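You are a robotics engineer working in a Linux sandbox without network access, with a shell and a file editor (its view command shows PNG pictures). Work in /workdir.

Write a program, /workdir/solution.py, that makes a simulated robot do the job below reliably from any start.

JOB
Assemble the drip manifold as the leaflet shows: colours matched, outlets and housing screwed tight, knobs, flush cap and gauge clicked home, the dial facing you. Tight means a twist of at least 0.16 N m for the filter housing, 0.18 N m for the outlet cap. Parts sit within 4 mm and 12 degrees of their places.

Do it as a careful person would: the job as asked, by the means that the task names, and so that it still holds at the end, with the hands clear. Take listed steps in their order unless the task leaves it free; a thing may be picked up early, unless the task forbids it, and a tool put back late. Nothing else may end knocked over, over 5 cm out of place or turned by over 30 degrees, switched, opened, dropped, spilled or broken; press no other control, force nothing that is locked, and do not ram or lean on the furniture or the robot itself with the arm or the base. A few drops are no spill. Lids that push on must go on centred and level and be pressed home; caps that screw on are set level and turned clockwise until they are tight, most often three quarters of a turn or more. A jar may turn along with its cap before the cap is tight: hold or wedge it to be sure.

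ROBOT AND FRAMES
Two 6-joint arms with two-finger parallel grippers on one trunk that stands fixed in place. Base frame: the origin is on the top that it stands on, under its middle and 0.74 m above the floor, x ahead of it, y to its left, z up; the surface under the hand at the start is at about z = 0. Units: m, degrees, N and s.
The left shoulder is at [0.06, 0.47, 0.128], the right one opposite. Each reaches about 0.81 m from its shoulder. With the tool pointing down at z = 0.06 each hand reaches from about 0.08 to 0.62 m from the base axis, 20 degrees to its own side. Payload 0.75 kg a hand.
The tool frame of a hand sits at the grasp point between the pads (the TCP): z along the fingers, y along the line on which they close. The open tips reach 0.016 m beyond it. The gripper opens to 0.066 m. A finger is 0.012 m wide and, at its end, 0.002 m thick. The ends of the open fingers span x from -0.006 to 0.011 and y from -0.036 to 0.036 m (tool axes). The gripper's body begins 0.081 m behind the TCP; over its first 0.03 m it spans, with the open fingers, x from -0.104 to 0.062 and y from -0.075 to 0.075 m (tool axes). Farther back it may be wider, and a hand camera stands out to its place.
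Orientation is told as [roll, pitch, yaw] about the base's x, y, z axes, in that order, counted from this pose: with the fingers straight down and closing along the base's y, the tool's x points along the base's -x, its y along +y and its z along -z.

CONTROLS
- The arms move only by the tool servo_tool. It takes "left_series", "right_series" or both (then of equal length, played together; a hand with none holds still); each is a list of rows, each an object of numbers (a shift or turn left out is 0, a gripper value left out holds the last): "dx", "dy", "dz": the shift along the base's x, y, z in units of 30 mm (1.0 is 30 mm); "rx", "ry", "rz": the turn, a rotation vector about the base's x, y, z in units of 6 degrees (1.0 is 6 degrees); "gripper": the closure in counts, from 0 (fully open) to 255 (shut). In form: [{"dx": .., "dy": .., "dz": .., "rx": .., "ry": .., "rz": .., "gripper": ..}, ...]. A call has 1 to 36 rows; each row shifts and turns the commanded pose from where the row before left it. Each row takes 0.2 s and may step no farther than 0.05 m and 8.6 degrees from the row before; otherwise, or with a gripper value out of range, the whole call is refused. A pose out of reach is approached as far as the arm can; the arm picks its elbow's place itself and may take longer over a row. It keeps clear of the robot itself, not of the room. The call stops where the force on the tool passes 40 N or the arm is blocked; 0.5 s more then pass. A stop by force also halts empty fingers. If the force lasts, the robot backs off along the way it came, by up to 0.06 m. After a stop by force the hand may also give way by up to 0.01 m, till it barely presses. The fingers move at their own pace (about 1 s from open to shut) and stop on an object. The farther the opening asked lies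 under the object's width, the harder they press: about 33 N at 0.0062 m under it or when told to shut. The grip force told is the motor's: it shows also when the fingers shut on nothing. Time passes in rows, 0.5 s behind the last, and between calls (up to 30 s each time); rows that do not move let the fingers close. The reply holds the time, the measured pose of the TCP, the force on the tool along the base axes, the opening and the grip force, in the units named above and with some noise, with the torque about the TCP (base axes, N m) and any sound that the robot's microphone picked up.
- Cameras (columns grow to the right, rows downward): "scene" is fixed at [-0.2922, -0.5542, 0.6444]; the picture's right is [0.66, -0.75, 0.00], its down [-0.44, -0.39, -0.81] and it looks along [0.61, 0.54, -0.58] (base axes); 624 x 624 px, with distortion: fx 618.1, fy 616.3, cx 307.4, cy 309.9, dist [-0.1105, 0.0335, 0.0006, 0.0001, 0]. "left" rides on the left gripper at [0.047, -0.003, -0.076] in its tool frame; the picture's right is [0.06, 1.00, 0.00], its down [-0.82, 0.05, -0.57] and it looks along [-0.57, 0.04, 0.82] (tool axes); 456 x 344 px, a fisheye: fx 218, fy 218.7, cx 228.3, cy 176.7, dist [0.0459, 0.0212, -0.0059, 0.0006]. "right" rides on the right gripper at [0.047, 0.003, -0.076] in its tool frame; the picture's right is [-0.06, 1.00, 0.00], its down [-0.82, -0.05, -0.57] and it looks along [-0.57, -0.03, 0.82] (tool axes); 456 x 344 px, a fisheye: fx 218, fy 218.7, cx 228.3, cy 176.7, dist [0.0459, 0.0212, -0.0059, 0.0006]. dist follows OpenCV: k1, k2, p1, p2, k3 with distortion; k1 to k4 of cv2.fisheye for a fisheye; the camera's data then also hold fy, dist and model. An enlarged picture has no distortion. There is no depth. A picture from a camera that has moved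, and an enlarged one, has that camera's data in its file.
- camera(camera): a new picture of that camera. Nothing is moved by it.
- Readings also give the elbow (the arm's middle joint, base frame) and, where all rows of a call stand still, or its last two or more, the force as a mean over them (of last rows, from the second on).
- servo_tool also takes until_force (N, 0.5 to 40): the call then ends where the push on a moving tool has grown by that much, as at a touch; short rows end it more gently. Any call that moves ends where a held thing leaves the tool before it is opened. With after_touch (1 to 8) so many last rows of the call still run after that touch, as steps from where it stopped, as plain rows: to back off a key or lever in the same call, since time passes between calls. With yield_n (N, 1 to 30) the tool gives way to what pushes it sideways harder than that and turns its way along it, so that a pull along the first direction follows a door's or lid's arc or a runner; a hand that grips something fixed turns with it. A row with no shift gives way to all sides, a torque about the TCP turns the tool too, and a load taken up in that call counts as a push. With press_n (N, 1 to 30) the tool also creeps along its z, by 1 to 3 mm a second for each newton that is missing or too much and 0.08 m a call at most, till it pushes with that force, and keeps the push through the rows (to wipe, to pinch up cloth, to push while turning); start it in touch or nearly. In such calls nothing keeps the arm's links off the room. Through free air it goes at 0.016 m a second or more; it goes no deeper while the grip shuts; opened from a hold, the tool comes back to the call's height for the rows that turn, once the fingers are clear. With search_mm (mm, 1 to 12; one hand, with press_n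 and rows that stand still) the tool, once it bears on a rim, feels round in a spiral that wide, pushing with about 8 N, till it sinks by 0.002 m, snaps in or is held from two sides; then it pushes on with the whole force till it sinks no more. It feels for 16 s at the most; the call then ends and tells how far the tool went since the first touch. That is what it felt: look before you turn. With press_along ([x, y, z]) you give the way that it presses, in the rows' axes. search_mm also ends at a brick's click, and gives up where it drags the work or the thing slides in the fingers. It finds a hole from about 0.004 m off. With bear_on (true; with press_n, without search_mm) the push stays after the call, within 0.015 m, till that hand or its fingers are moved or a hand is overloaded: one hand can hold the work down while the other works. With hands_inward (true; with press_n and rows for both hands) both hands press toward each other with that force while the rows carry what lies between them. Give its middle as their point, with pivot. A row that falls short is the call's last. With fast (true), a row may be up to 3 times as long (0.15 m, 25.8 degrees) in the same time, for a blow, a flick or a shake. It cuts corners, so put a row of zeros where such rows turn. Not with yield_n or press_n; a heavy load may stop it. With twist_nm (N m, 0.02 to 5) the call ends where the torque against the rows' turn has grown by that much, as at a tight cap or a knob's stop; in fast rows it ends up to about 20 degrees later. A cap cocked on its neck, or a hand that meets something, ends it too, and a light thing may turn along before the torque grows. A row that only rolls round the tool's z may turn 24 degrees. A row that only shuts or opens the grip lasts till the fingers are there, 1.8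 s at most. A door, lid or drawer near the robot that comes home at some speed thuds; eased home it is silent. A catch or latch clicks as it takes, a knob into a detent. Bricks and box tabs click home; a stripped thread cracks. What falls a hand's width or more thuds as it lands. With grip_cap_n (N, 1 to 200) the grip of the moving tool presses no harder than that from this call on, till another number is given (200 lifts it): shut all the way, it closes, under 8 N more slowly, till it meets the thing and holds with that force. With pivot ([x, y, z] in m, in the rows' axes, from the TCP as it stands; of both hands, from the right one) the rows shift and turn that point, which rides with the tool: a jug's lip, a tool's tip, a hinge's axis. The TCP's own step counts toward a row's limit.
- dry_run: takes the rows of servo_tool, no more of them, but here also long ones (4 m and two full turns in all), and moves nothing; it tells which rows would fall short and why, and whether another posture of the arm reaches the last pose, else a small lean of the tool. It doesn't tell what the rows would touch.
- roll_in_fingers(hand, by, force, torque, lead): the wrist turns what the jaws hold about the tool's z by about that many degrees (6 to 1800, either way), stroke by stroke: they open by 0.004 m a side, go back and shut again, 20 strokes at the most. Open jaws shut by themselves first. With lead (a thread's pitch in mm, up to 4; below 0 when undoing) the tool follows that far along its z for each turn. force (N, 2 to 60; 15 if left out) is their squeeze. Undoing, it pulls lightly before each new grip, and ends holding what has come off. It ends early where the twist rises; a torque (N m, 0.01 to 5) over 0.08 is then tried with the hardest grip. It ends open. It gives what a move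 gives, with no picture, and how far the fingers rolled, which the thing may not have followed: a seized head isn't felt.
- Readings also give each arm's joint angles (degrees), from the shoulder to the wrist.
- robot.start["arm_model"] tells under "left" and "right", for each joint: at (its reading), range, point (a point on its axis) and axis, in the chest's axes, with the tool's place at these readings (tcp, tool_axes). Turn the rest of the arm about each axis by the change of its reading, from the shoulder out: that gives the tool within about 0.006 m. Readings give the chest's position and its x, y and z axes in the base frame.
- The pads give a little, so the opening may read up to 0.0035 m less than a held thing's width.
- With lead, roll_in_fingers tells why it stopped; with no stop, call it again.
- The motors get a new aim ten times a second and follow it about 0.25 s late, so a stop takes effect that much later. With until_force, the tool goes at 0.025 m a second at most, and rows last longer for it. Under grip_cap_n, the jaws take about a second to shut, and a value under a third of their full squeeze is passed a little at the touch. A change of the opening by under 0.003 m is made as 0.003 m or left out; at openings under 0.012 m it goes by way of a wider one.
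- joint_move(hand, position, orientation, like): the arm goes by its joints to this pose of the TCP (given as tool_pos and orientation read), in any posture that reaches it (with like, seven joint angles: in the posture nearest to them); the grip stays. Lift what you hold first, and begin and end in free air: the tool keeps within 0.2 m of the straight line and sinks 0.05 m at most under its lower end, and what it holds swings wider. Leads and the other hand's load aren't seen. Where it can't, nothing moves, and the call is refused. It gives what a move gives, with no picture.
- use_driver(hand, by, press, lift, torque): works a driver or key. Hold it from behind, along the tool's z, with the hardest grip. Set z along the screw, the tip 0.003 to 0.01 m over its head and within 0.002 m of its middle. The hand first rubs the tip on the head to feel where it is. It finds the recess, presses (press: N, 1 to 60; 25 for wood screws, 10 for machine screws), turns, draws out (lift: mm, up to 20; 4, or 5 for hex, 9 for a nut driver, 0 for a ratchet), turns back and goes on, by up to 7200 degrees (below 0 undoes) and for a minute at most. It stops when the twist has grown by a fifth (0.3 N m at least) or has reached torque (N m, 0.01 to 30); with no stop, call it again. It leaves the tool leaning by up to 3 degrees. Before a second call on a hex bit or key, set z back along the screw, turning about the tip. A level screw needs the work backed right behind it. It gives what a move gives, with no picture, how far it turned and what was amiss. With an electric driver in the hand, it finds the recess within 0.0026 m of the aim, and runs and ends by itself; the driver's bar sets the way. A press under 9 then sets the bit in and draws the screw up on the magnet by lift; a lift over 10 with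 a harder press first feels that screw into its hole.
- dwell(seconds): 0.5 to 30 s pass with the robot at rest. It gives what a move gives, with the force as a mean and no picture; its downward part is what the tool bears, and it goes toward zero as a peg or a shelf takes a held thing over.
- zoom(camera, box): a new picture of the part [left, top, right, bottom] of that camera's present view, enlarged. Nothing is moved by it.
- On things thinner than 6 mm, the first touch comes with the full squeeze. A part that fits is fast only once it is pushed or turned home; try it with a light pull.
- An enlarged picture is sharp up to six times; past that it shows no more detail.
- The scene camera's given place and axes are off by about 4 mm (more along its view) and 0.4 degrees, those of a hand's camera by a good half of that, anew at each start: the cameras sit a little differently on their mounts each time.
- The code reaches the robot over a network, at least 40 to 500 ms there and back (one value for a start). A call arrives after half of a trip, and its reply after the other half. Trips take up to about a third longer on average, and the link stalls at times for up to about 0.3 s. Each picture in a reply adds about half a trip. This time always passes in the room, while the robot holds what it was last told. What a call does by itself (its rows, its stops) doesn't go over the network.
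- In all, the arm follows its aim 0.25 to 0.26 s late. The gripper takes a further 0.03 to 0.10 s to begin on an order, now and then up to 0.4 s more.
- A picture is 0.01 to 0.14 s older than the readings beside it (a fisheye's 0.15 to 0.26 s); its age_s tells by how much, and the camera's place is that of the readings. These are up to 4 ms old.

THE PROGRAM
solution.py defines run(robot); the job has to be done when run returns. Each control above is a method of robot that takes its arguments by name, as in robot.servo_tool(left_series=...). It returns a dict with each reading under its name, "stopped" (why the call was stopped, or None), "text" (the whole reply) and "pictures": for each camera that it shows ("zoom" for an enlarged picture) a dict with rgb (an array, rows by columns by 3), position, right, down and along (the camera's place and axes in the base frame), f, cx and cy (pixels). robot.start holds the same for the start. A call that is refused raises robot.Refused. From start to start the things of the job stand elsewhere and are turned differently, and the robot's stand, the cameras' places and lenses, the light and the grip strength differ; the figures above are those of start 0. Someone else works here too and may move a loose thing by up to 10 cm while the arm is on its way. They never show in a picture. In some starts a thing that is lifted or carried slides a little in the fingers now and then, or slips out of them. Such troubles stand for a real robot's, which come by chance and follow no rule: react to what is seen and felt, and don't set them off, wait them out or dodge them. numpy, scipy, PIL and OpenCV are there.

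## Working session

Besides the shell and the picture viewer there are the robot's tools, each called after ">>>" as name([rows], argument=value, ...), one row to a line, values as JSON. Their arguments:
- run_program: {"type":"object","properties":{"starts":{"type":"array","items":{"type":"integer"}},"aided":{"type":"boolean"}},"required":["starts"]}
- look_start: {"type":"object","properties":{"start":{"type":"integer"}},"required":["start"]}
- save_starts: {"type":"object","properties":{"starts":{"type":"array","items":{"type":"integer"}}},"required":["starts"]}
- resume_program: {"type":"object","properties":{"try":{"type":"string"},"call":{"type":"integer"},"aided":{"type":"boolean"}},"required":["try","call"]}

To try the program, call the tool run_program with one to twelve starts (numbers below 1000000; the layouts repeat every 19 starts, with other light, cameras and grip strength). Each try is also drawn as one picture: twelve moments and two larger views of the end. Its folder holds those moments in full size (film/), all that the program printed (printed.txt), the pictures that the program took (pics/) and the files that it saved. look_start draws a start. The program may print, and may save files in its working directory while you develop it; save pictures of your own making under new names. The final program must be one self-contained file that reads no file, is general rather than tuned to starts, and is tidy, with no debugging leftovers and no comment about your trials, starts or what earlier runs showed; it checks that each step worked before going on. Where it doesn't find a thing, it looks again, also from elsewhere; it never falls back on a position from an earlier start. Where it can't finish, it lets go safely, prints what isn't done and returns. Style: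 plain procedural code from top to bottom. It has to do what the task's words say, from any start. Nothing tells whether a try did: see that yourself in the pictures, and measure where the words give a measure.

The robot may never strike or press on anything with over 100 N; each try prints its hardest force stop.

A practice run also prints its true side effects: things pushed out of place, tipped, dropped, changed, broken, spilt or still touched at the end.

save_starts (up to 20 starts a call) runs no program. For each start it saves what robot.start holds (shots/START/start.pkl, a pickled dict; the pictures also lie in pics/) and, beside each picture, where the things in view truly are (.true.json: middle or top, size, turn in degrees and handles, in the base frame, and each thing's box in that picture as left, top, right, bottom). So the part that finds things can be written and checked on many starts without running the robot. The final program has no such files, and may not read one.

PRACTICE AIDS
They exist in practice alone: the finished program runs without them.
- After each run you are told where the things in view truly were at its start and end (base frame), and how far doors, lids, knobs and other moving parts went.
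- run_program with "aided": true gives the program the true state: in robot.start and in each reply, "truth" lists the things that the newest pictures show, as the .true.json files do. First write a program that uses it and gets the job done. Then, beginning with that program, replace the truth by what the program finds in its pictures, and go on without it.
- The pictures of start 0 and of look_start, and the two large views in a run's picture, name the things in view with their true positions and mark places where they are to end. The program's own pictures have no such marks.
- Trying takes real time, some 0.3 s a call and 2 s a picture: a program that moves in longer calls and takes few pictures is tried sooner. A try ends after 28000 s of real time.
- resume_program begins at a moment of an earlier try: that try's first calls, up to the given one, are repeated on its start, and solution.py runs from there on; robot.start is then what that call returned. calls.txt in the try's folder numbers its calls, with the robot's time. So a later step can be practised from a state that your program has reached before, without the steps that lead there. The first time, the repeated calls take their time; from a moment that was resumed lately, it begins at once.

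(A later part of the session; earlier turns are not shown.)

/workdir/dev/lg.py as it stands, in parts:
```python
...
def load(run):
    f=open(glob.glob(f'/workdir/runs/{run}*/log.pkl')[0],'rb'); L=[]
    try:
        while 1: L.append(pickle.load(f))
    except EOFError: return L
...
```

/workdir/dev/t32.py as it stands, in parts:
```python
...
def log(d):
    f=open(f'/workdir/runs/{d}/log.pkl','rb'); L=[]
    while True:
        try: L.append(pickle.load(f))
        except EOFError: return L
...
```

```bash
cd /workdir && for s in 24 25 26 27 28 30 31; do echo "== $s"; grep -E "TROUBLE" runs/033_start$s/dev.txt | head -16; tail -2 runs/033_start$s/printed.txt | cut -c1-200; done; cat dev/t14.py dev/t16.py
```

```text
== 24
#69 TROUBLE the knob cannot be taken as planned
#97 TROUBLE the knob cannot be taken as planned
#102 TROUBLE the knob cannot be taken as planned
#107 TROUBLE the knob cannot be taken as planned
#112 TROUBLE the knob cannot be taken as planned
#117 TROUBLE the knob cannot be taken as planned
#122 TROUBLE the knob cannot be taken as planned
#127 TROUBLE the knob cannot be taken as planned
#132 TROUBLE the knob cannot be taken as planned
#137 TROUBLE the knob cannot be taken as planned
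#142 TROUBLE the knob cannot be taken as planned
#147 TROUBLE the knob cannot be taken as planned
#152 TROUBLE the knob cannot be taken as planned
Giving up: the knob could not be fitted.
Not done: knob, knob, green insert, orange insert, blue insert, red insert, cap, cap, cap, cap, screen, housing, flush cap, gauge, green marker, orange marker, blue marker, red marker.
== 25
#82 TROUBLE the left hand met something: stopped in row 9 (left hand): the force on the tool passed its limit at 40 N (the readings are from after the stop); the commanded pose is now the measured one
#97 TROUBLE the knob is not home
#112 TROUBLE the knob is not home
#129 TROUBLE the left hand met something: stopped in row 9 (left hand): the force on the tool passed its limit at 40 N (the readings are from after the stop); the commanded pose is now the measured one
#146 TROUBLE the left hand met something: stopped in row 9 (left hand): the force on the tool passed its limit at 40 N (the readings are from after the stop); the commanded pose is now the measured one
#163 TROUBLE the left hand met something: stopped in row 9 (left hand): the force on the tool passed its limit at 40 N (the readings are from after the stop); the commanded pose is now the measured one
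#182 TROUBLE the left hand met something: stopped in row 9 (left hand): the force on the tool passed its limit at 40 N (the readings are from after the stop); the commanded pose is now the measured one
#201 TROUBLE the left hand met something: stopped in row 9 (left hand): the force on the tool passed its limit at 40 N (the readings are from after the stop); the commanded pose is now the measured one
#218 TROUBLE the left hand met something: stopped in row 9 (left hand): the force on the tool passed its limit at 40 N (the readings are from after the stop); the commanded pose is now the measured one
#226 TROUBLE the left hand met something: stopped in row 5 (left hand): the force on the tool passed its limit at 40 N (the readings are from after the stop); the commanded pose is now the measured one
#236 TROUBLE the fingers did not get hold of the knob
#290 TROUBLE the knob cannot be taken as planned
#318 TROUBLE the knob cannot be taken as planned
#323 TROUBLE the knob cannot be taken as planned
#328 TROUBLE the knob cannot be taken as planned
#333 TROUBLE the knob cannot be taken as planned
Giving up: the screen could not be fitted.
Not done: screen, housing, flush cap, gauge, green marker, orange marker, blue marker, red marker.
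== 26
#72 TROUBLE the knob cannot be taken as planned
#100 TROUBLE the knob cannot be taken as planned
#105 TROUBLE the knob cannot be taken as planned
#110 TROUBLE the knob cannot be taken as planned
#115 TROUBLE the knob cannot be taken as planned
#120 TROUBLE the knob cannot be taken as planned
#125 TROUBLE the knob cannot be taken as planned
#130 TROUBLE the knob cannot be taken as planned
#159 TROUBLE the knob cannot be taken as planned
#164 TROUBLE the knob cannot be taken as planned
#169 TROUBLE the knob cannot be taken as planned
#174 TROUBLE the knob cannot be taken as planned
#179 TROUBLE the knob cannot be taken as planned
#184 TROUBLE the knob cannot be taken as planned
#189 TROUBLE the knob cannot be taken as planned
#194 TROUBLE the knob cannot be taken as planned
Giving up: the knob could not be fitted.
Not done: knob, green insert, orange insert, blue insert, red insert, cap, cap, cap, cap, screen, housing, flush cap, gauge, green marker, orange marker, blue marker, red marker.
== 27
#310 TROUBLE the cap cannot be taken as planned
#315 TROUBLE the cap cannot be taken as planned
#320 TROUBLE the cap cannot be taken as planned
#568 TROUBLE the screen is not home
#578 TROUBLE the fingers did not get hold of the screen
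#586 TROUBLE the fingers did not get hold of the screen
#639 TROUBLE no screen is to be seen
#691 TROUBLE no screen is to be seen
#743 TROUBLE no screen is to be seen
#795 TROUBLE no screen is to be seen
#847 TROUBLE no screen is to be seen
#899 TROUBLE no screen is to be seen
#951 TROUBLE no screen is to be seen
#1003 TROUBLE no screen is to be seen
#1055 TROUBLE no screen is to be seen
Giving up: the screen could not be fitted.
Not done: screen, housing, flush cap, gauge, green marker, orange marker, blue marker, red marker.
== 28
#47 TROUBLE the markers in the rack could not be told apart
#94 TROUBLE the markers in the rack could not be told apart
#165 TROUBLE the knob cannot be taken as planned
#170 TROUBLE the knob cannot be taken as planned
#198 TROUBLE the knob cannot be taken as planned
#203 TROUBLE the knob cannot be taken as planned
#229 TROUBLE the knob cannot be taken as planned
#234 TROUBLE the knob cannot be taken as planned
#239 TROUBLE the knob cannot be taken as planned
#244 TROUBLE the knob cannot be taken as planned
#249 TROUBLE the knob cannot be taken as planned
#254 TROUBLE the knob cannot be taken as planned
#259 TROUBLE the knob cannot be taken as planned
#728 TROUBLE the screen is not home
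#736 TROUBLE the fingers did not get hold of the screen
#744 TROUBLE the fingers did not get hold of the screen
Giving up: the screen could not be fitted.
Not done: screen, housing, flush cap, gauge, green marker, orange marker, blue marker, red marker.
== 30
#47 TROUBLE the markers in the rack could not be told apart
#94 TROUBLE the markers in the rack could not be told apart
#163 TROUBLE the knob cannot be taken as planned
#171 TROUBLE the fingers did not get hold of the knob
#176 TROUBLE the knob cannot be taken as planned
#181 TROUBLE the knob cannot be taken as planned
#185 TROUBLE the knob is not where it was
#190 TROUBLE the knob cannot be taken as planned
#447 TROUBLE the fingers did not get hold of the cap
#460 TROUBLE the fingers did not get hold of the cap
#473 TROUBLE the fingers did not get hold of the cap
#486 TROUBLE the fingers did not get hold of the cap
#499 TROUBLE the fingers did not get hold of the cap
#512 TROUBLE the fingers did not get hold of the cap
#525 TROUBLE the fingers did not get hold of the cap
#538 TROUBLE the fingers did not get hold of the cap
Giving up: the cap could not be fitted.
Not done: cap, cap, cap, screen, housing, flush cap, gauge, green marker, orange marker, blue marker, red marker.
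== 31
#95 TROUBLE the right hand met something: stopped in row 6 (right hand): the force on the tool passed its limit at 43 N (the readings are from after the stop); the commanded pose is now the measured one
#100 TROUBLE the knob cannot be taken as planned
#110 TROUBLE the right hand met something: stopped in row 7 (right hand): the force on the tool passed its limit at 44 N (the readings are from after the stop); the commanded pose is now the measured one
#115 TROUBLE the knob cannot be taken as planned
#120 TROUBLE the knob cannot be taken as planned
#125 TROUBLE the knob cannot be taken as planned
#133 TROUBLE the right hand met something: stopped in row 9 (right hand): the force on the tool passed its limit at 45 N (the readings are from after the stop); the commanded pose is now the measured one
#141 TROUBLE the right hand met something: stopped in row 8 (right hand): the force on the tool passed its limit at 44 N (the readings are from after the stop); the commanded pose is now the measured one
#583 TROUBLE the housing is not where it was
#709 TROUBLE the gauge cannot be taken as planned
#718 TROUBLE the gauge left the fingers
#757 TROUBLE the gauge is not home
#777 TROUBLE the gauge is not home
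#820 TROUBLE the marker is not where it was
#824 TROUBLE the marker is not where it was
#872 TROUBLE the marker is not home
Giving up: the marker could not be fitted.
Not done: blue marker, red marker.
from off import *
import collections
N={'filter screen':'screen','flow insert':'insert','filter housing':'housing','pressure gauge':'gauge','outlet cap':'cap','valve knob':'knob','flush cap':'flush cap'}
def views(d):
    d='/workdir/runs/'+d; cps=sorted(glob.glob(d+'/cp/*.pkl'),key=lambda f:int(f.split('/')[-1][:-4]))
    cp=SimpleNamespace(**pickle.load(open(cps[0],'rb'))); 
    if hasattr(cp,'manifold'): cp.board=Record()
    cp.old=cp.things; cp.things=[]; upgrade(cp); cp.board.shape=manifold_shape(cp.labels); n=int(cps[0].split('/')[-1][:-4]); V=[]
    for f in sorted(glob.glob(d+'/cases/*view.pkl')):
        if int(f.split('/')[-1][:4])>n or len(V)>=24: break
        j,arm,pic,kw=pickle.load(open(f,'rb')); arm=cp.arms[HANDS.index(arm.hand)]; cp.reply=j['reply']; place_picture(cp,arm,pic); V.append((arm,pic))
    return cp,V
def report(s,job):
    tr=[t for t in truth(s) if t['name'] in N]; T=trueboard(s)@inv(true_board(job.errors)); out=[]; E=[]; used=[]
    things=[x for x in job.things if not x.base]
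    for t in tr:
        L=[(norm(carry(T,middle_of(job,x))[:2]-t['centre'][:2]),k) for k,x in enumerate(things)]; d,k=min(L); x=things[k]
        if d>.014 or x.kind!=N[t['name']] or abs(np.arccos(np.clip(x.pose[2,2],-1,1))/DEG-t.get('tilt',0))>15: out.append(f"BAD {N[t['name']]} {t['centre'][:2]} nearest {x.kind} d={d*1e3:.0f} tilt {np.arccos(x.pose[2,2])/DEG:.0f} {x.trust:.2f}")
        else: E.append(d*1e3); used.append(k)
    lo=min(things[k].trust for k in used)
    C=collections.Counter(x.kind for x in things); want=dict(knob=4,insert=4,cap=4,screen=1,housing=1,gauge=1,stand=1,rack=1,marker=0); want['flush cap']=1
    for k in want:
        if C[k]!=want[k]: out.append(f'COUNT {k} {C[k]}: '+' '.join(f'{x.colour or ""}{x.pose[:2,3].round(2)}/{np.arccos(np.clip(x.pose[2,2],-1,1))/DEG:.0f}/{x.trust:.2f}' for j,x in enumerate(things) if x.kind==k and j not in used))
    print('err %.1f %.1f'%(np.mean(E),max(E)),'min trust %.2f'%lo,'|',' ; '.join(out),flush=True)
def setup(d):
    s=int(d.split('start')[1]); job,V=views(d); job.fixtures=own_parts(job)+find_leaflet(job,V)
    rack=find_rack(job,V); T=trueboard(s)@inv(true_board(job.errors)); M=np.array([t['centre'] for t in truth(s) if t['name']=='line marker'])
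    job.things=[rack]+[new_thing('marker',c,x,rack) for x,c in zip(RACK_SLOTS,('blue','green','red','orange'))]
    print(d,len(V),'rack',(((T@rack.pose)[:2,3]-M.mean(0)[:2])/MM).round(),len(M),round(heading((T@rack.pose)[:,0])/DEG-90-[t['yaw'] for t in truth(s) if t['name']=='line marker'][0]),round(rack.trust,2),end=' ')
    return s,job,V
ALL=sorted(d.split('/')[-1] for d in glob.glob('/workdir/runs/0*') if int(d.split('/')[-1][:3]) in (27,32) or int(d.split('/')[-1][:3])>=33)
if __name__=='__main__':
  A=sys.argv[1:]
  if A[0] in '01': A=ALL[int(A[0])::2]
  for d in A:
    s,job,V=setup(d); t1=time.time()
    for arm,pic in V: scan(job,arm,pic)
    print('t %.0f'%(time.time()-t1),end=' '); report(s,job)
from t14 import *
import solution
for s in map(int,sys.argv[1:]):
    V=list(views(s)); job=V[0][0]; job.things=[]
    job.fixtures=own_parts(job)+find_leaflet(job,[(a,p) for _,a,p in V]); rack=find_rack(job,[(a,p) for _,a,p in V]); job.things=[rack]+[new_thing('marker',c,x,rack) for x,c in zip(RACK_SLOTS,('blue','green','red','orange'))]
    for _,arm,pic in V: scan(job,arm,pic)
    out=[]
    def note(plan,star): out.append('%s%s/%.0f/%.0f/%.0f'%(plan.arm.hand[0],star,tilt_of(plan.start@plan.grasp)/DEG,plan.tilt/DEG,plan.cost))
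    def mo(job,plan,place):
        t=plan.thing; note(plan,''); t.base=job.board; t.pose=place.frame=inv(true_board(job.errors))@plan.end; place.thing=t
        place.done=t.kind in ROUND or abs(heading(place.frame[:,0]))<.2
        if place.twist: plan.arm.grasp,plan.arm.width=plan.grasp,plan.width; out.append('(%.0f)'%(np.ptp(free_turn(plan.arm,obstacles(job,t),plan.end,plan.grasp,hand_points(plan.width+.011)))/DEG))
        if t.kind=='gauge': out.append('(yaw %.0f room %.0f)'%(heading(place.frame[:,0])/DEG,plan.room/MM))
    def gr(job,plan): note(plan,'*'); plan.thing.pose=plan.end; plan.thing.trust=1
    solution.mount=mo; solution.grip=gr; solution.lift=solution.set_down=solution.recover=lambda *a:0; solution.look_for=lambda *a:out.append('LOOK'); t0=time.time()
    for p in leaflet_steps(job):
        out.append('|'+p.kind[:3])
        try: fill(job,p)
        except Trouble: out.append('FAIL')
    print(s,round(time.time()-t0),' '.join(out))
```

```bash
cd /workdir && cat dev/t32.py | head -20; cat > dev/t33.py <<'E'
import pickle,glob,re,collections
C=collections.Counter(); ex={}
for f in sorted(glob.glob('/workdir/runs/033*/log.pkl')):
    with open(f,'rb') as h:
        k=0
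        while True:
            try: n,kw,r=pickle.load(h)
            except EOFError: break
            if n=='servo_tool':
                t=r['text'].split('\n')[0]; key=re.sub(r'[-\d.]+','#',t)[:170]
                C[key]+=1; ex.setdefault(key,(f.split('/')[-2],k,t[:500],list(r)))
            k+=1
for k,c in C.most_common(25): print(c,ex[k][:3])
print(ex[k][3])
E
python dev/t33.py
```

```text
from off import *
import collections
def log(d):
    f=open(f'/workdir/runs/{d}/log.pkl','rb'); L=[]
    while True:
        try: L.append(pickle.load(f))
        except EOFError: return L
if __name__=='__main__':
  for d in sorted(glob.glob('/workdir/runs/03[23]_*')):
    d=d.split('/')[-1]; L=log(d); arms={h:new_arm(dict(L[0][2],pictures={h:dict(L[0][2]['pictures'][h],rgb=np.zeros((344,456,3)))}),h) for h in HANDS}
    for n,(name,kw,r) in enumerate(L):
        ks=[k for k in r if 'reach' in k or 'short' in k]
        if ks:
            h='left' if 'left_series' in kw else 'right'
            print(d,n,h,len(kw.get(h+'_series',[])),[(k[:60],str(r[k])[:200]) for k in ks],np.round(r[h+'_tool_pos'],2),np.round(joints_for(arms[h],tool_reading(r,h))/DEG),np.round(r[h+'_joint angles']))
5573 ('033_start22', 1, 'clock: 2.4')
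['stopped', 'text', 'clock', 'left_tool_pos', 'left_orientation', 'left_ft_force', 'left_mean force', 'left_wrist_torque', 'left_opening', 'left_grip_force', 'left_joint angles', 'left_elbow', 'right_tool_pos', 'right_orientation', 'right_ft_force', 'right_mean force', 'right_wrist_torque', 'right_opening', 'right_grip_force', 'right_joint angles', 'right_elbow', "right joints allow a turn about the tool's z of", 'chest position', 'chest axes', 'pictures']
```

```bash
cd /workdir/dev && python t32.py | cut -c1-420 | head -30; python - <<'E'
from t32 import *
L=log('033_start29')
for n,(name,kw,r) in enumerate(L):
    if 'reach' in r['text']:
        print(n,[l for l in r['text'].split('\n') if 'reach' in l or 'short' in l]); 
import collections
C=collections.Counter()
for d in glob.glob('/workdir/runs/033*'):
    for name,kw,r in log(d.split('/')[-1]):
        for k in r: C[k[:50]]+=1
print(C)
E
```

```text
032_start0 571 left 32 [('left hand out of reach, approached as far as the arm can', 'row 16 (row 16: joint 5 at its end (1 is at the shoulder); short by 0.009 m and 1.0 degrees)')] [0.39 0.36 0.21] [ -9.  34.  61. -20. 125.  75.] [ 10.  23.   0.  73.  20. 125. -75.]
032_start1 622 left 26 [('left hand out of reach, approached as far as the arm can', 'row 5 (row 5: joint 5 at its end (1 is at the shoulder); short by 0.004 m and 8.0 degrees)')] [0.42 0.12 0.11] [-43.  70.   9.  -5. 126. -16.] [ 43.  59.   0.  20.   5. 126.  16.]
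033_start22 254 left 11 [('left hand out of reach, approached as far as the arm can', "row 8 (row 8: the arm would meet the robot's body; short by 0.004 m and 0.0 degrees)")] [0.09 0.3  0.04] [-87. -22. 150.  11.  37. -13.] [ 86. -33.   0. 161. -11.  37.  12.]
033_start22 256 left 9 [('left hand out of reach, approached as far as the arm can', "row 6 (row 6: the arm would meet the robot's body; short by 0.004 m and 0.0 degrees)")] [0.09 0.3  0.04] [-87. -23. 150.  10.  37. -12.] [ 87. -34.   0. 162. -10.  37.  12.]
033_start22 258 left 9 [('left hand out of reach, approached as far as the arm can', "row 6 (row 6: the arm would meet the robot's body; short by 0.004 m and 0.0 degrees)")] [0.09 0.3  0.04] [-87. -23. 150.  11.  36. -13.] [ 87. -34.   0. 162. -11.  36.  12.]
033_start22 260 left 9 [('left hand out of reach, approached as far as the arm can', "row 6 (row 6: the arm would meet the robot's body; short by 0.004 m and 0.0 degrees)")] [0.09 0.3  0.04] [-87. -23. 150.  11.  37. -13.] [ 87. -34.   0. 161. -11.  37.  13.]
033_start29 746 left 14 [('left hand out of reach, approached as far as the arm can', 'row 7 (row 7: joint 5 at its end (1 is at the shoulder); short by 0.035 m and 5.0 degrees)')] [0.12 0.11 0.18] [-77.  41.  56.  -9. 125. 159.] [  77.   30.    0.   67.    9.  125. -159.]
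033_start29 750 left 14 [('left hand out of reach, approached as far as the arm can', 'row 11 (row 11: joint 5 at its end (1 is at the shoulder); short by 0.017 m and 0.0 degrees)')] [0.11 0.15 0.21] [-76.  32.  64.  -9. 125. 160.] [  76.   20.    0.   76.    9.  125. -160.]
033_start29 751 left 15 [('left hand out of reach, approached as far as the arm can', 'row 8 (row 8: joint 5 at its end (1 is at the shoulder); short by 0.04 m and 1.0 degrees)')] [0.11 0.11 0.18] [-77.  40.  58.  -9. 125. 163.] [  77.   28.    0.   69.    9.  125. -163.]
033_start29 790 left 36 [('left hand out of reach, approached as far as the arm can', 'row 5 (row 5: joint 5 at its end (1 is at the shoulder); short by 0.039 m and 1.0 degrees)')] [0.12 0.1  0.17] [-78.  43.  54.  -9. 125. 164.] [  78.   32.    0.   66.    9.  125. -164.]
033_start29 793 left 28 [('left hand out of reach, approached as far as the arm can', 'row 9 (row 9: joint 6 at its end (1 is at the shoulder); short by 0.009 m and 7.0 degrees)')] [0.33 0.12 0.12] [-32.  44.  69. -51.  96. 175.] [  32.   33.    0.   80.   51.   96. -175.]
033_start29 795 left 20 [('left hand out of reach, approached as far as the arm can', 'row 1 (row 1: joint 6 at its end (1 is at the shoulder); short by 0.008 m and 7.0 degrees)')] [0.34 0.11 0.13] [-32.  44.  68. -51.  96. 175.] [  32.   33.    0.   79.   51.   96. -175.]
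033_start29 796 left 20 [('left hand out of reach, approached as far as the arm can', 'row 1 (row 1: joint 6 at its end (1 is at the shoulder); short by 0.008 m and 7.0 degrees)')] [0.34 0.11 0.13] [-32.  44.  68. -50.  96. 175.] [  32.   33.    0.   79.   50.   96. -175.]
033_start29 797 left 20 [('left hand out of reach, approached as far as the arm can', 'row 1 (row 1: joint 6 at its end (1 is at the shoulder); short by 0.007 m and 7.0 degrees)')] [0.34 0.11 0.13] [-33.  44.  67. -50.  96. 175.] [  33.   33.    0.   78.   50.   96. -175.]
033_start29 799 left 20 [('left hand out of reach, approached as far as the arm can', 'row 1 (row 1: joint 6 at its end (1 is at the shoulder); short by 0.007 m and 8.0 degrees)')] [0.34 0.11 0.13] [-33.  44.  66. -50.  96. 175.] [  33.   33.    0.   77.   50.   96. -175.]
033_start29 800 left 20 [('left hand out of reach, approached as far as the arm can', 'row 1 (row 1: joint 6 at its end (1 is at the shoulder); short by 0.008 m and 8.0 degrees)')] [0.34 0.11 0.13] [-33.  44.  66. -50.  96. 175.] [  33.   33.    0.   77.   50.   96. -175.]
033_start30 437 right 17 [('right hand out of reach, approached as far as the arm can', "row 16 (row 16: the arm would meet the robot's body; short by 0.005 m and 0.0 degrees)")] [ 0.15 -0.37  0.08] [ 51. -26. 139.  -2.  69. -23.] [ 51. -37.   0. 150.  -2.  69. -23.]
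033_start30 440 right 10 [('right hand out of reach, approached as far as the arm can', "row 1 (row 1: the arm would meet the robot's body; short by 0.03 m and 1.0 degrees)")] [ 0.15 -0.37  0.08] [ 51. -25. 140.  -2.  68. -23.] [ 51. -37.   0. 151.  -2.  68. -23.]
033_start30 442 right 9 [('right hand out of reach, approached as far as the arm can', "row 1 (row 1: the arm would meet the robot's body; short by 0.04 m and 1.0 degrees)")] [ 0.15 -0.37  0.08] [ 51. -25. 140.  -2.  68. -23.] [ 51. -37.   0. 151.  -2.  68. -23.]
033_start30 444 right 9 [('right hand out of reach, approached as far as the arm can', "row 1 (row 1: the arm would meet the robot's body; short by 0.038 m and 1.0 degrees)")] [ 0.15 -0.37  0.08] [ 51. -25. 140.  -2.  68. -23.] [ 51. -37.   0. 151.  -2.  68. -23.]
033_start30 446 right 9 [('right hand out of reach, approached as far as the arm can', "row 1 (row 1: the arm would meet the robot's body; short by 0.039 m and 1.0 degrees)")] [ 0.15 -0.37  0.08] [ 51. -25. 140.  -2.  68. -23.] [ 51. -36.   0. 151.  -2.  68. -23.]
033_start30 450 right 6 [('right hand out of reach, approached as far as the arm can', "row 5 (row 5: the arm would meet the robot's body; short by 0.012 m and 0.0 degrees)")] [ 0.15 -0.37  0.09] [ 50. -25. 139.  -3.  69. -23.] [ 50. -36.   0. 150.  -3.  69. -23.]
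033_start30 453 right 10 [('right hand out of reach, approached as far as the arm can', "row 1 (row 1: the arm would meet the robot's body; short by 0.034 m and 1.0 degrees)")] [ 0.15 -0.37  0.08] [ 50. -25. 139.  -3.  69. -23.] [ 50. -36.   0. 150.  -3.  69. -23.]
033_start30 455 right 9 [('right hand out of reach, approached as far as the arm can', "row 1 (row 1: the arm would meet the robot's body; short by 0.043 m and 1.0 degrees)")] [ 0.15 -0.37  0.08] [ 50. -25. 139.  -3.  69. -23.] [ 50. -36.   0. 150.  -3.  69. -23.]
033_start30 457 right 9 [('right hand out of reach, approached as far as the arm can', "row 1 (row 1: the arm would meet the robot's body; short by 0.043 m and 1.0 degrees)")] [ 0.15 -0.37  0.08] [ 50. -25. 139.  -3.  69. -23.] [ 50. -36.   0. 150.  -3.  69. -23.]
033_start30 459 right 9 [('right hand out of reach, approached as far as the arm can', "row 1 (row 1: the arm would meet the robot's body; short by 0.045 m and 1.0 degrees)")] [ 0.15 -0.37  0.08] [ 50. -25. 139.  -3.  69. -23.] [ 50. -36.   0. 150.  -3.  69. -23.]
033_start30 463 right 6 [('right hand out of reach, approached as far as the arm can', "row 5 (row 5: the arm would meet the robot's body; short by 0.012 m and 0.0 degrees)")] [ 0.15 -0.37  0.09] [ 50. -27. 138.  -3.  71. -23.] [ 50. -38.   0. 149.  -3.  71. -23.]
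033_start30 466 right 10 [('right hand out of reach, approached as far as the arm can', "row 1 (row 1: the arm would meet the robot's body; short by 0.042 m and 1.0 degrees)")] [ 0.15 -0.37  0.09] [ 50. -27. 138.  -3.  71. -23.] [ 50. -38.   0. 150.  -3.  71. -23.]
033_start30 468 right 10 [('right hand out of reach, approached as far as the arm can', "row 1 (row 1: the arm would meet the robot's body; short by 0.026 m and 1.0 degrees)")] [ 0.15 -0.37  0.09] [ 50. -27. 138.  -3.  71. -23.] [ 50. -38.   0. 150.  -3.  71. -23.]
033_start30 470 right 10 [('right hand out of reach, approached as far as the arm can', "row 1 (row 1: the arm would meet the robot's body; short by 0.026 m and 1.0 degrees)")] [ 0.15 -0.37  0.09] [ 51. -27. 138.  -3.  71. -23.] [ 50. -38.   0. 150.  -3.  71. -23.]
746 ['left hand out of reach, approached as far as the arm can: row 7 (row 7: joint 5 at its end (1 is at the shoulder); short by 0.035 m and 5.0 degrees)']
750 ['left hand out of reach, approached as far as the arm can: row 11 (row 11: joint 5 at its end (1 is at the shoulder); short by 0.017 m and 0.0 degrees)']
751 ['left hand out of reach, approached as far as the arm can: row 8 (row 8: joint 5 at its end (1 is at the shoulder); short by 0.04 m and 1.0 degrees)']
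790 ['left hand out of reach, approached as far as the arm can: row 5 (row 5: joint 5 at its end (1 is at the shoulder); short by 0.039 m and 1.0 degrees)']
793 ['left hand out of reach, approached as far as the arm can: row 9 (row 9: joint 6 at its end (1 is at the shoulder); short by 0.009 m and 7.0 degrees)']
795 ['left hand out of reach, approached as far as the arm can: row 1 (row 1: joint 6 at its end (1 is at the shoulder); short by 0.008 m and 7.0 degrees)']
796 ['left hand out of reach, approached as far as the arm can: row 1 (row 1: joint 6 at its end (1 is at the shoulder); short by 0.008 m and 7.0 degrees)']
797 ['left hand out of reach, approached as far as the arm can: row 1 (row 1: joint 6 at its end (1 is at the shoulder); short by 0.007 m and 7.0 degrees)']
799 ['left hand out of reach, approached as far as the arm can: row 1 (row 1: joint 6 at its end (1 is at the shoulder); short by 0.007 m and 8.0 degrees)']
800 ['left hand out of reach, approached as far as the arm can: row 1 (row 1: joint 6 at its end (1 is at the shoulder); short by 0.008 m and 8.0 degrees)']
Counter({'stopped': 8287, 'text': 8287, 'pictures': 8287, 'clock': 5583, 'left_tool_pos': 5583, 'left_orientation': 5583, 'left_ft_force': 5583, 'left_wrist_torque': 5583, 'left_opening': 5583, 'left_grip_force': 5583, 'left_joint angles': 5583, 'left_elbow': 5583, 'right_tool_pos': 5583, 'right_orientation': 5583, 'right_ft_force': 5583, 'right_wrist_torque': 5583, 'right_opening': 5583, 'right_grip_force': 5583, 'right_joint angles': 5583, 'right_elbow': 5583, 'chest position': 5583, 'chest axes': 5583, "right joints allow a turn about the tool's z of": 3393, 'left_mean force': 2675, 'right_mean force': 2675, "left joints allow a turn about the tool's z of": 2180, 'taken': 1652, 'stops so far':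 1416, 'right hand out of reach, approached as far as the ': 58, 'heard': 45, '2.29 times; it has an f, cx and cy of its own': 18, '2.23 times; it has an f, cx and cy of its own': 17, '1.64 times; it has an f, cx and cy of its own': 16, '1.62 times; it has an f, cx and cy of its own': 15, '2.16 times; it has an f, cx and cy of its own': 15, '1.63 times; it has an f, cx and cy of its own': 14, '2.21 times; it has an f, cx and cy of its own': 14, 'left hand out of reach, approached as far as the a': 14, '1.56 times; it has an f, cx and cy of its own': 13, '1.66 times; it has an f, cx and cy of its own': 13, '2.12 times; it has an f, cx and cy of its own': 12, '2.13 times; it has an f, cx and cy of its own': 12, '1.57 times; it has an f, cx and cy of its own': 12, '1.77 times; it has an f, cx and cy of its own': 12, '2.22 times; it has an f, cx and cy of its own': 12, '1.68 times; it has an f, cx and cy of its own': 12, '1.21 times; it has an f, cx and cy of its own': 12, '2.15 times; it has an f, cx and cy of its own': 11, '2.17 times; it has an f, cx and cy of its own': 11, '1.72 times; it has an f, cx and cy of its own': 11, '2.27 times; it has an f, cx and cy of its own': 11, '1.61 times; it has an f, cx and cy of its own': 11, 'arm_model': 10, '1.60 times; it has an f, cx and cy of its own': 10, '1.22 times; it has an f, cx and cy of its own': 10, '3.24 times; it has an f, cx and cy of its own': 10, '3.27 times; it has an f, cx and cy of its own': 10, '1.23 times; it has an f, cx and cy of its own': 10, '2.33 times; it has an f, cx and cy of its own': 10, '1.06 times; it has an f, cx and cy of its own': 10, '1.51 times; it has an f, cx and cy of its own': 9, '1.58 times; it has an f, cx and cy of its own': 9, '1.65 times; it has an f, cx and cy of its own': 9, '2.24 times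; it has an f, cx and cy of its own': 9, '1.55 times; it has an f, cx and cy of its own': 9, '1.69 times; it has an f, cx and cy of its own': 9, '1.78 times; it has an f, cx and cy of its own': 9, '1.59 times; it has an f, cx and cy of its own': 9, '2.11 times; it has an f, cx and cy of its own': 9, '2.37 times; it has an f, cx and cy of its own': 9, '1.50 times; it has an f, cx and cy of its own': 9, '1.54 times; it has an f, cx and cy of its own': 9, '2.14 times; it has an f, cx and cy of its own': 8, '2.19 times; it has an f, cx and cy of its own': 8, '1.15 times; it has an f, cx and cy of its own': 8, '1.71 times; it has an f, cx and cy of its own': 8, '3.21 times; it has an f, cx and cy of its own': 8, 'stopped in row 9 (left hand)': 8, '1.49 times; it has an f, cx and cy of its own': 8, '1.31 times; it has an f, cx and cy of its own': 8, '1.80 times; it has an f, cx and cy of its own': 7, '1.70 times; it has an f, cx and cy of its own': 7, '3.26 times; it has an f, cx and cy of its own': 7, '1.42 times; it has an f, cx and cy of its own': 7, 'stopped in row 3 (right hand)': 7, '1.48 times; it has an f, cx and cy of its own': 7, '3.37 times; it has an f, cx and cy of its own': 7, '2.38 times; it has an f, cx and cy of its own': 7, '2.31 times; it has an f, cx and cy of its own': 7, '3.28 times; it has an f, cx and cy of its own': 7, '1.87 times; it has an f, cx and cy of its own': 7, '1.26 times; it has an f, cx and cy of its own': 7, '1.52 times; it has an f, cx and cy of its own': 7, '1.03 times; it has an f, cx and cy of its own': 7, '2.25 times; it has an f, cx and cy of its own': 6, '1.74 times; it has an f, cx and cy of its own': 6, '2.26 times; it has an f, cx and cy of its own': 6, '2.36 times; it has an f, cx and cy of its own': 6, '1.47 times; it has an f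, cx and cy of its own': 6, '1.76 times; it has an f, cx and cy of its own': 6, '3.25 times; it has an f, cx and cy of its own': 6, '3.19 times; it has an f, cx and cy of its own': 6, '2.10 times; it has an f, cx and cy of its own': 6, '2.30 times; it has an f, cx and cy of its own': 6, '1.28 times; it has an f, cx and cy of its own': 6, '2.35 times; it has an f, cx and cy of its own': 6, '3.29 times; it has an f, cx and cy of its own': 6, '1.05 times; it has an f, cx and cy of its own': 6, '1.40 times; it has an f, cx and cy of its own': 6, '3.18 times; it has an f, cx and cy of its own': 5, '2.20 times; it has an f, cx and cy of its own': 5, '1.53 times; it has an f, cx and cy of its own': 5, '2.40 times; it has an f, cx and cy of its own': 5, '1.46 times; it has an f, cx and cy of its own': 5, '1.95 times; it has an f, cx and cy of its own': 5, '2.18 times; it has an f, cx and cy of its own': 5, '2.28 times; it has an f, cx and cy of its own': 5, '3.44 times; it has an f, cx and cy of its own': 5, '1.75 times; it has an f, cx and cy of its own': 5, '2.52 times; it has an f, cx and cy of its own': 5, '2.47 times; it has an f, cx and cy of its own': 5, 'stopped in row 18 (right hand)': 5, '1.01 times; it has an f, cx and cy of its own': 5, '3.35 times; it has an f, cx and cy of its own': 4, '2.08 times; it has an f, cx and cy of its own': 4, '3.43 times; it has an f, cx and cy of its own': 4, '1.83 times; it has an f, cx and cy of its own': 4, '2.34 times; it has an f, cx and cy of its own': 4, '1.25 times; it has an f, cx and cy of its own': 4, '1.89 times; it has an f, cx and cy of its own': 4, '2.09 times; it has an f, cx and cy of its own': 4, '2.32 times; it has an f, cx and cy of its own': 4, '2.42 times; it has an f, cx and cy of its own': 4, '3.23 times; it has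 an f, cx and cy of its own': 4, '2.02 times; it has an f, cx and cy of its own': 4, '1.93 times; it has an f, cx and cy of its own': 4, '1.92 times; it has an f, cx and cy of its own': 4, '1.24 times; it has an f, cx and cy of its own': 4, '1.94 times; it has an f, cx and cy of its own': 4, '1.88 times; it has an f, cx and cy of its own': 4, '1.99 times; it has an f, cx and cy of its own': 4, '1.85 times; it has an f, cx and cy of its own': 4, '1.82 times; it has an f, cx and cy of its own': 4, '1.86 times; it has an f, cx and cy of its own': 4, '1.91 times; it has an f, cx and cy of its own': 4, '1.27 times; it has an f, cx and cy of its own': 4, '1.19 times; it has an f, cx and cy of its own': 4, '1.07 times; it has an f, cx and cy of its own': 4, '1.29 times; it has an f, cx and cy of its own': 4, '1.12 times; it has an f, cx and cy of its own': 4, '1.09 times; it has an f, cx and cy of its own': 4, '3.10 times; it has an f, cx and cy of its own': 3, '1.41 times; it has an f, cx and cy of its own': 3, 'stopped in row 14 (right hand)': 3, '1.45 times; it has an f, cx and cy of its own': 3, '1.44 times; it has an f, cx and cy of its own': 3, 'stopped in row 9 (right hand)': 3, '1.20 times; it has an f, cx and cy of its own': 3, '1.13 times; it has an f, cx and cy of its own': 3, '2.70 times; it has an f, cx and cy of its own': 3, '2.58 times; it has an f, cx and cy of its own': 3, '3.14 times; it has an f, cx and cy of its own': 3, '3.17 times; it has an f, cx and cy of its own': 3, '3.22 times; it has an f, cx and cy of its own': 3, '1.81 times; it has an f, cx and cy of its own': 3, '2.48 times; it has an f, cx and cy of its own': 3, '1.97 times; it has an f, cx and cy of its own': 3, '1.73 times; it has an f, cx and cy of its own': 3, '3.45 times; it has an f, cx and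 cy of its own': 3, '1.18 times; it has an f, cx and cy of its own': 3, '3.31 times; it has an f, cx and cy of its own': 3, '3.36 times; it has an f, cx and cy of its own': 3, '1.84 times; it has an f, cx and cy of its own': 3, 'stopped in row 3 (left hand)': 3, '1.34 times; it has an f, cx and cy of its own': 3, '2.04 times; it has an f, cx and cy of its own': 3, '1.16 times; it has an f, cx and cy of its own': 3, '1.04 times; it has an f, cx and cy of its own': 3, '2.90 times; it has an f, cx and cy of its own': 2, '3.33 times; it has an f, cx and cy of its own': 2, '3.12 times; it has an f, cx and cy of its own': 2, 'stopped in row 6 (left hand)': 2, '1.14 times; it has an f, cx and cy of its own': 2, '2.60 times; it has an f, cx and cy of its own': 2, '2.49 times; it has an f, cx and cy of its own': 2, '2.41 times; it has an f, cx and cy of its own': 2, '3.06 times; it has an f, cx and cy of its own': 2, '2.06 times; it has an f, cx and cy of its own': 2, '2.03 times; it has an f, cx and cy of its own': 2, '2.00 times; it has an f, cx and cy of its own': 2, '1.17 times; it has an f, cx and cy of its own': 2, '3.34 times; it has an f, cx and cy of its own': 2, '3.02 times; it has an f, cx and cy of its own': 2, '3.30 times; it has an f, cx and cy of its own': 2, '3.50 times; it has an f, cx and cy of its own': 2, '3.41 times; it has an f, cx and cy of its own': 2, '2.43 times; it has an f, cx and cy of its own': 2, '1.39 times; it has an f, cx and cy of its own': 2, '2.01 times; it has an f, cx and cy of its own': 2, '0.99 times; it has an f, cx and cy of its own': 2, '1.38 times; it has an f, cx and cy of its own': 2, '1.67 times; it has an f, cx and cy of its own': 2, '2.97 times; it has an f, cx and cy of its own': 2, 'stopped in row 19 (right hand)': 2, '0.97 times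; it has an f, cx and cy of its own': 2, '1.02 times; it has an f, cx and cy of its own': 2, '1.37 times; it has an f, cx and cy of its own': 2, '2.64 times; it has an f, cx and cy of its own': 2, '3.32 times; it has an f, cx and cy of its own': 2, '3.39 times; it has an f, cx and cy of its own': 2, 'stopped in row 12 (right hand)': 2, '1.10 times; it has an f, cx and cy of its own': 2, '1.11 times; it has an f, cx and cy of its own': 2, '0.96 times; it has an f, cx and cy of its own': 2, 'the right tool went since the first touch': 2, '1.32 times; it has an f, cx and cy of its own': 2, '1.36 times; it has an f, cx and cy of its own': 2, '2.65 times; it has an f, cx and cy of its own': 2, '3.09 times; it has an f, cx and cy of its own': 1, 'stopped in row 15 (right hand)': 1, '2.05 times; it has an f, cx and cy of its own': 1, '3.07 times; it has an f, cx and cy of its own': 1, '2.92 times; it has an f, cx and cy of its own': 1, '3.51 times; it has an f, cx and cy of its own': 1, '1.79 times; it has an f, cx and cy of its own': 1, 'stopped in row 16 (left hand)': 1, '2.46 times; it has an f, cx and cy of its own': 1, '2.51 times; it has an f, cx and cy of its own': 1, '2.59 times; it has an f, cx and cy of its own': 1, '3.16 times; it has an f, cx and cy of its own': 1, '2.86 times; it has an f, cx and cy of its own': 1, '1.90 times; it has an f, cx and cy of its own': 1, 'stopped in row 5 (left hand)': 1, '2.89 times; it has an f, cx and cy of its own': 1, '2.96 times; it has an f, cx and cy of its own': 1, 'stopped in row 5 (right hand)': 1, 'stopped in row 26 (right hand)': 1, 'stopped in row 2 (right hand)': 1, '2.80 times; it has an f, cx and cy of its own': 1, '3.61 times; it has an f, cx and cy of its own': 1, 'stopped in row 13 (right hand)': 1, 'stopped in row 17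 (right hand)': 1, '2.77 times; it has an f, cx and cy of its own': 1, '3.83 times; it has an f, cx and cy of its own': 1, '2.81 times; it has an f, cx and cy of its own': 1, '2.67 times; it has an f, cx and cy of its own': 1, '3.58 times; it has an f, cx and cy of its own': 1, 'stopped in row 13 (left hand)': 1, '2.66 times; it has an f, cx and cy of its own': 1, 'stopped in row 11 (left hand)': 1, '3.55 times; it has an f, cx and cy of its own': 1, '1.33 times; it has an f, cx and cy of its own': 1, '2.55 times; it has an f, cx and cy of its own': 1, '3.38 times; it has an f, cx and cy of its own': 1, '2.93 times; it has an f, cx and cy of its own': 1, '3.48 times; it has an f, cx and cy of its own': 1, 'stopped in row 14 (left hand)': 1, '2.87 times; it has an f, cx and cy of its own': 1, '3.03 times; it has an f, cx and cy of its own': 1, '2.95 times; it has an f, cx and cy of its own': 1, 'stopped in row 4 (left hand)': 1, 'stopped in row 27 (right hand)': 1, '1.43 times; it has an f, cx and cy of its own': 1, 'stopped in row 36 (left hand)': 1, '1.30 times; it has an f, cx and cy of its own': 1, '0.98 times; it has an f, cx and cy of its own': 1, '1.35 times; it has an f, cx and cy of its own': 1, '3.15 times; it has an f, cx and cy of its own': 1, '2.69 times; it has an f, cx and cy of its own': 1, '3.40 times; it has an f, cx and cy of its own': 1, 'stopped in row 6 (right hand)': 1, 'stopped in row 7 (right hand)': 1, 'stopped in row 8 (right hand)': 1, '3.54 times; it has an f, cx and cy of its own': 1, 'stopped in row 36 (right hand)': 1, 'stopped in row 15 (left hand)': 1, '1.00 times; it has an f, cx and cy of its own': 1, '1.08 times; it has an f, cx and cy of its own': 1, '2.72 times; it has an f, cx and cy of its own': 1})Exception ignored on flushing sys.stdout:
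BrokenPipeError: [Errno 32] Broken pipe
```

```bash
cd /workdir/dev && cat t27.py; ls; cat ../tmp/sub.py; cat ../exp/e11.py
```

```text
from off import *
import random, collections, solution
K=[rod((120,124,124),12.1,0,14.7,'bs'),rod((190,193,193),12.1,14.7,15,'t')]
R=collections.defaultdict(list)
for d in sorted(glob.glob('/workdir/runs/03[23]_*')):
    fs=sorted(glob.glob(d+'/cases/*.pkl')); 
    for a,f in zip(fs,fs[1:]):
        if '_look_' not in f: continue
        job,arm,pic,kw=case(f); t=job.things[kw['i']]
        if t.base is job.board: continue
        if t.kind=='knob': t.shape=K
        if t.base: t.pose=min(RACK_SLOTS,key=lambda x:abs(x[0,3]-t.pose[0,3]))
        m=refine(job,pic,t.base or t); sort_pixels(arm,pic); l=likeness(pic,t.shape,pose_of(job,t))
        R[t.kind,bool(is_upright(t.pose)),'_hover_' in a].append((m,*l,f[14:25]+f.split('/')[-1][:4]))
for k in sorted(R):
    r=np.array([x[:3] for x in R[k]]); print(k,len(r),'match',np.percentile(r[:,0],[0,10,50]),'like',np.percentile(r[:,1],[0,10,50]),'seen',np.percentile(r[:,2],[0,10,50]))
    print('     ',[(x[3],round(x[0],2),round(x[1],2)) for x in R[k] if x[0]<.33 or x[1]<.6][:12])
__pycache__
ba.py
ba1.py
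ba2.py
ba3.py
ba4.py
ba5.py
base.py
bias.py
coarse.py
f.sh
fric.py
hooks.py
kin.py
lag.py
lg.py
mani.py
off.py
rec.py
t1.py
t10.py
t11.py
t12.py
t13.py
t14.py
t15.py
t16.py
t17.py
t18.py
t19.py
t2.py
t20.py
t21.py
t22.py
t23.py
t24.py
t25.py
t26.py
t27.py
t28.py
t29.py
t3.py
t30.py
t31.py
t32.py
t33.py
t4.py
t5.py
t6.py
t7.py
t8.py
t9.py
vis.py
def sub(f,a,b):
    f='/workdir/src/'+f if '/' not in f else f
    s=open(f).read(); assert s.count(a)>=1,(f,a); open(f,'w').write(s.replace(a,b,1))
def func(f,name,new):
    import re
    f='/workdir/src/'+f if '/' not in f else f
    s=open(f).read(); m=re.search(r'^def '+name+r'\(.*?(?=^\S|\Z)',s,re.S|re.M); assert m,name
    m=re.compile(r'^def '+name+r'\(.*?\n(?=\S|\Z)',re.S|re.M).search(s)
    open(f,'w').write(s[:m.start()]+(new.strip('\n')+'\n\n\n' if new else '')+s[m.end():])
def run(robot):
    s=dev_start(); t=robot.start['clock']; print(s,t)
    call={0:{101:53,243:115,273:133},2:{0:53},7:{0:52}}[s]; call=call[min(call,key=lambda k:abs(k-t))]
    job=dev_resume(robot,28,call); P=leaflet_steps(job); arm=[a for a in job.arms if a.held][0]; thing=arm.held
    if call==115:
        place=P[10]; place.thing=thing; z0=tool_pose(job,arm)
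        for i in range(30):
            go_round(job,arm,place,4*DEG,0,0.0)
            servo(job,arm,STILL*2)
            DEV.state(job,arm,'more',difference(tool_pose(job,arm),z0)[5]/DEG,job.heard)
            if 'crack' in job.heard: break
        loosen(job,arm,place.base,place.frame); withdraw(job,arm); inspect(job,arm,place); return
    if s==7:
        stand=[x for x in job.things if x.kind=='stand'][0]; place=new_place(stand,'gauge',None,0,0,5,18,any_yaw=True)
    else: place=P[{(0,53):6,(0,133):0,(2,53):4}[s,call]]
    place.frame=min(place.frames,key=lambda f:norm(difference(pose_of(job,place.base)@f,pose_of(job,thing))[3:]))
    mount(job,arm,place)
```

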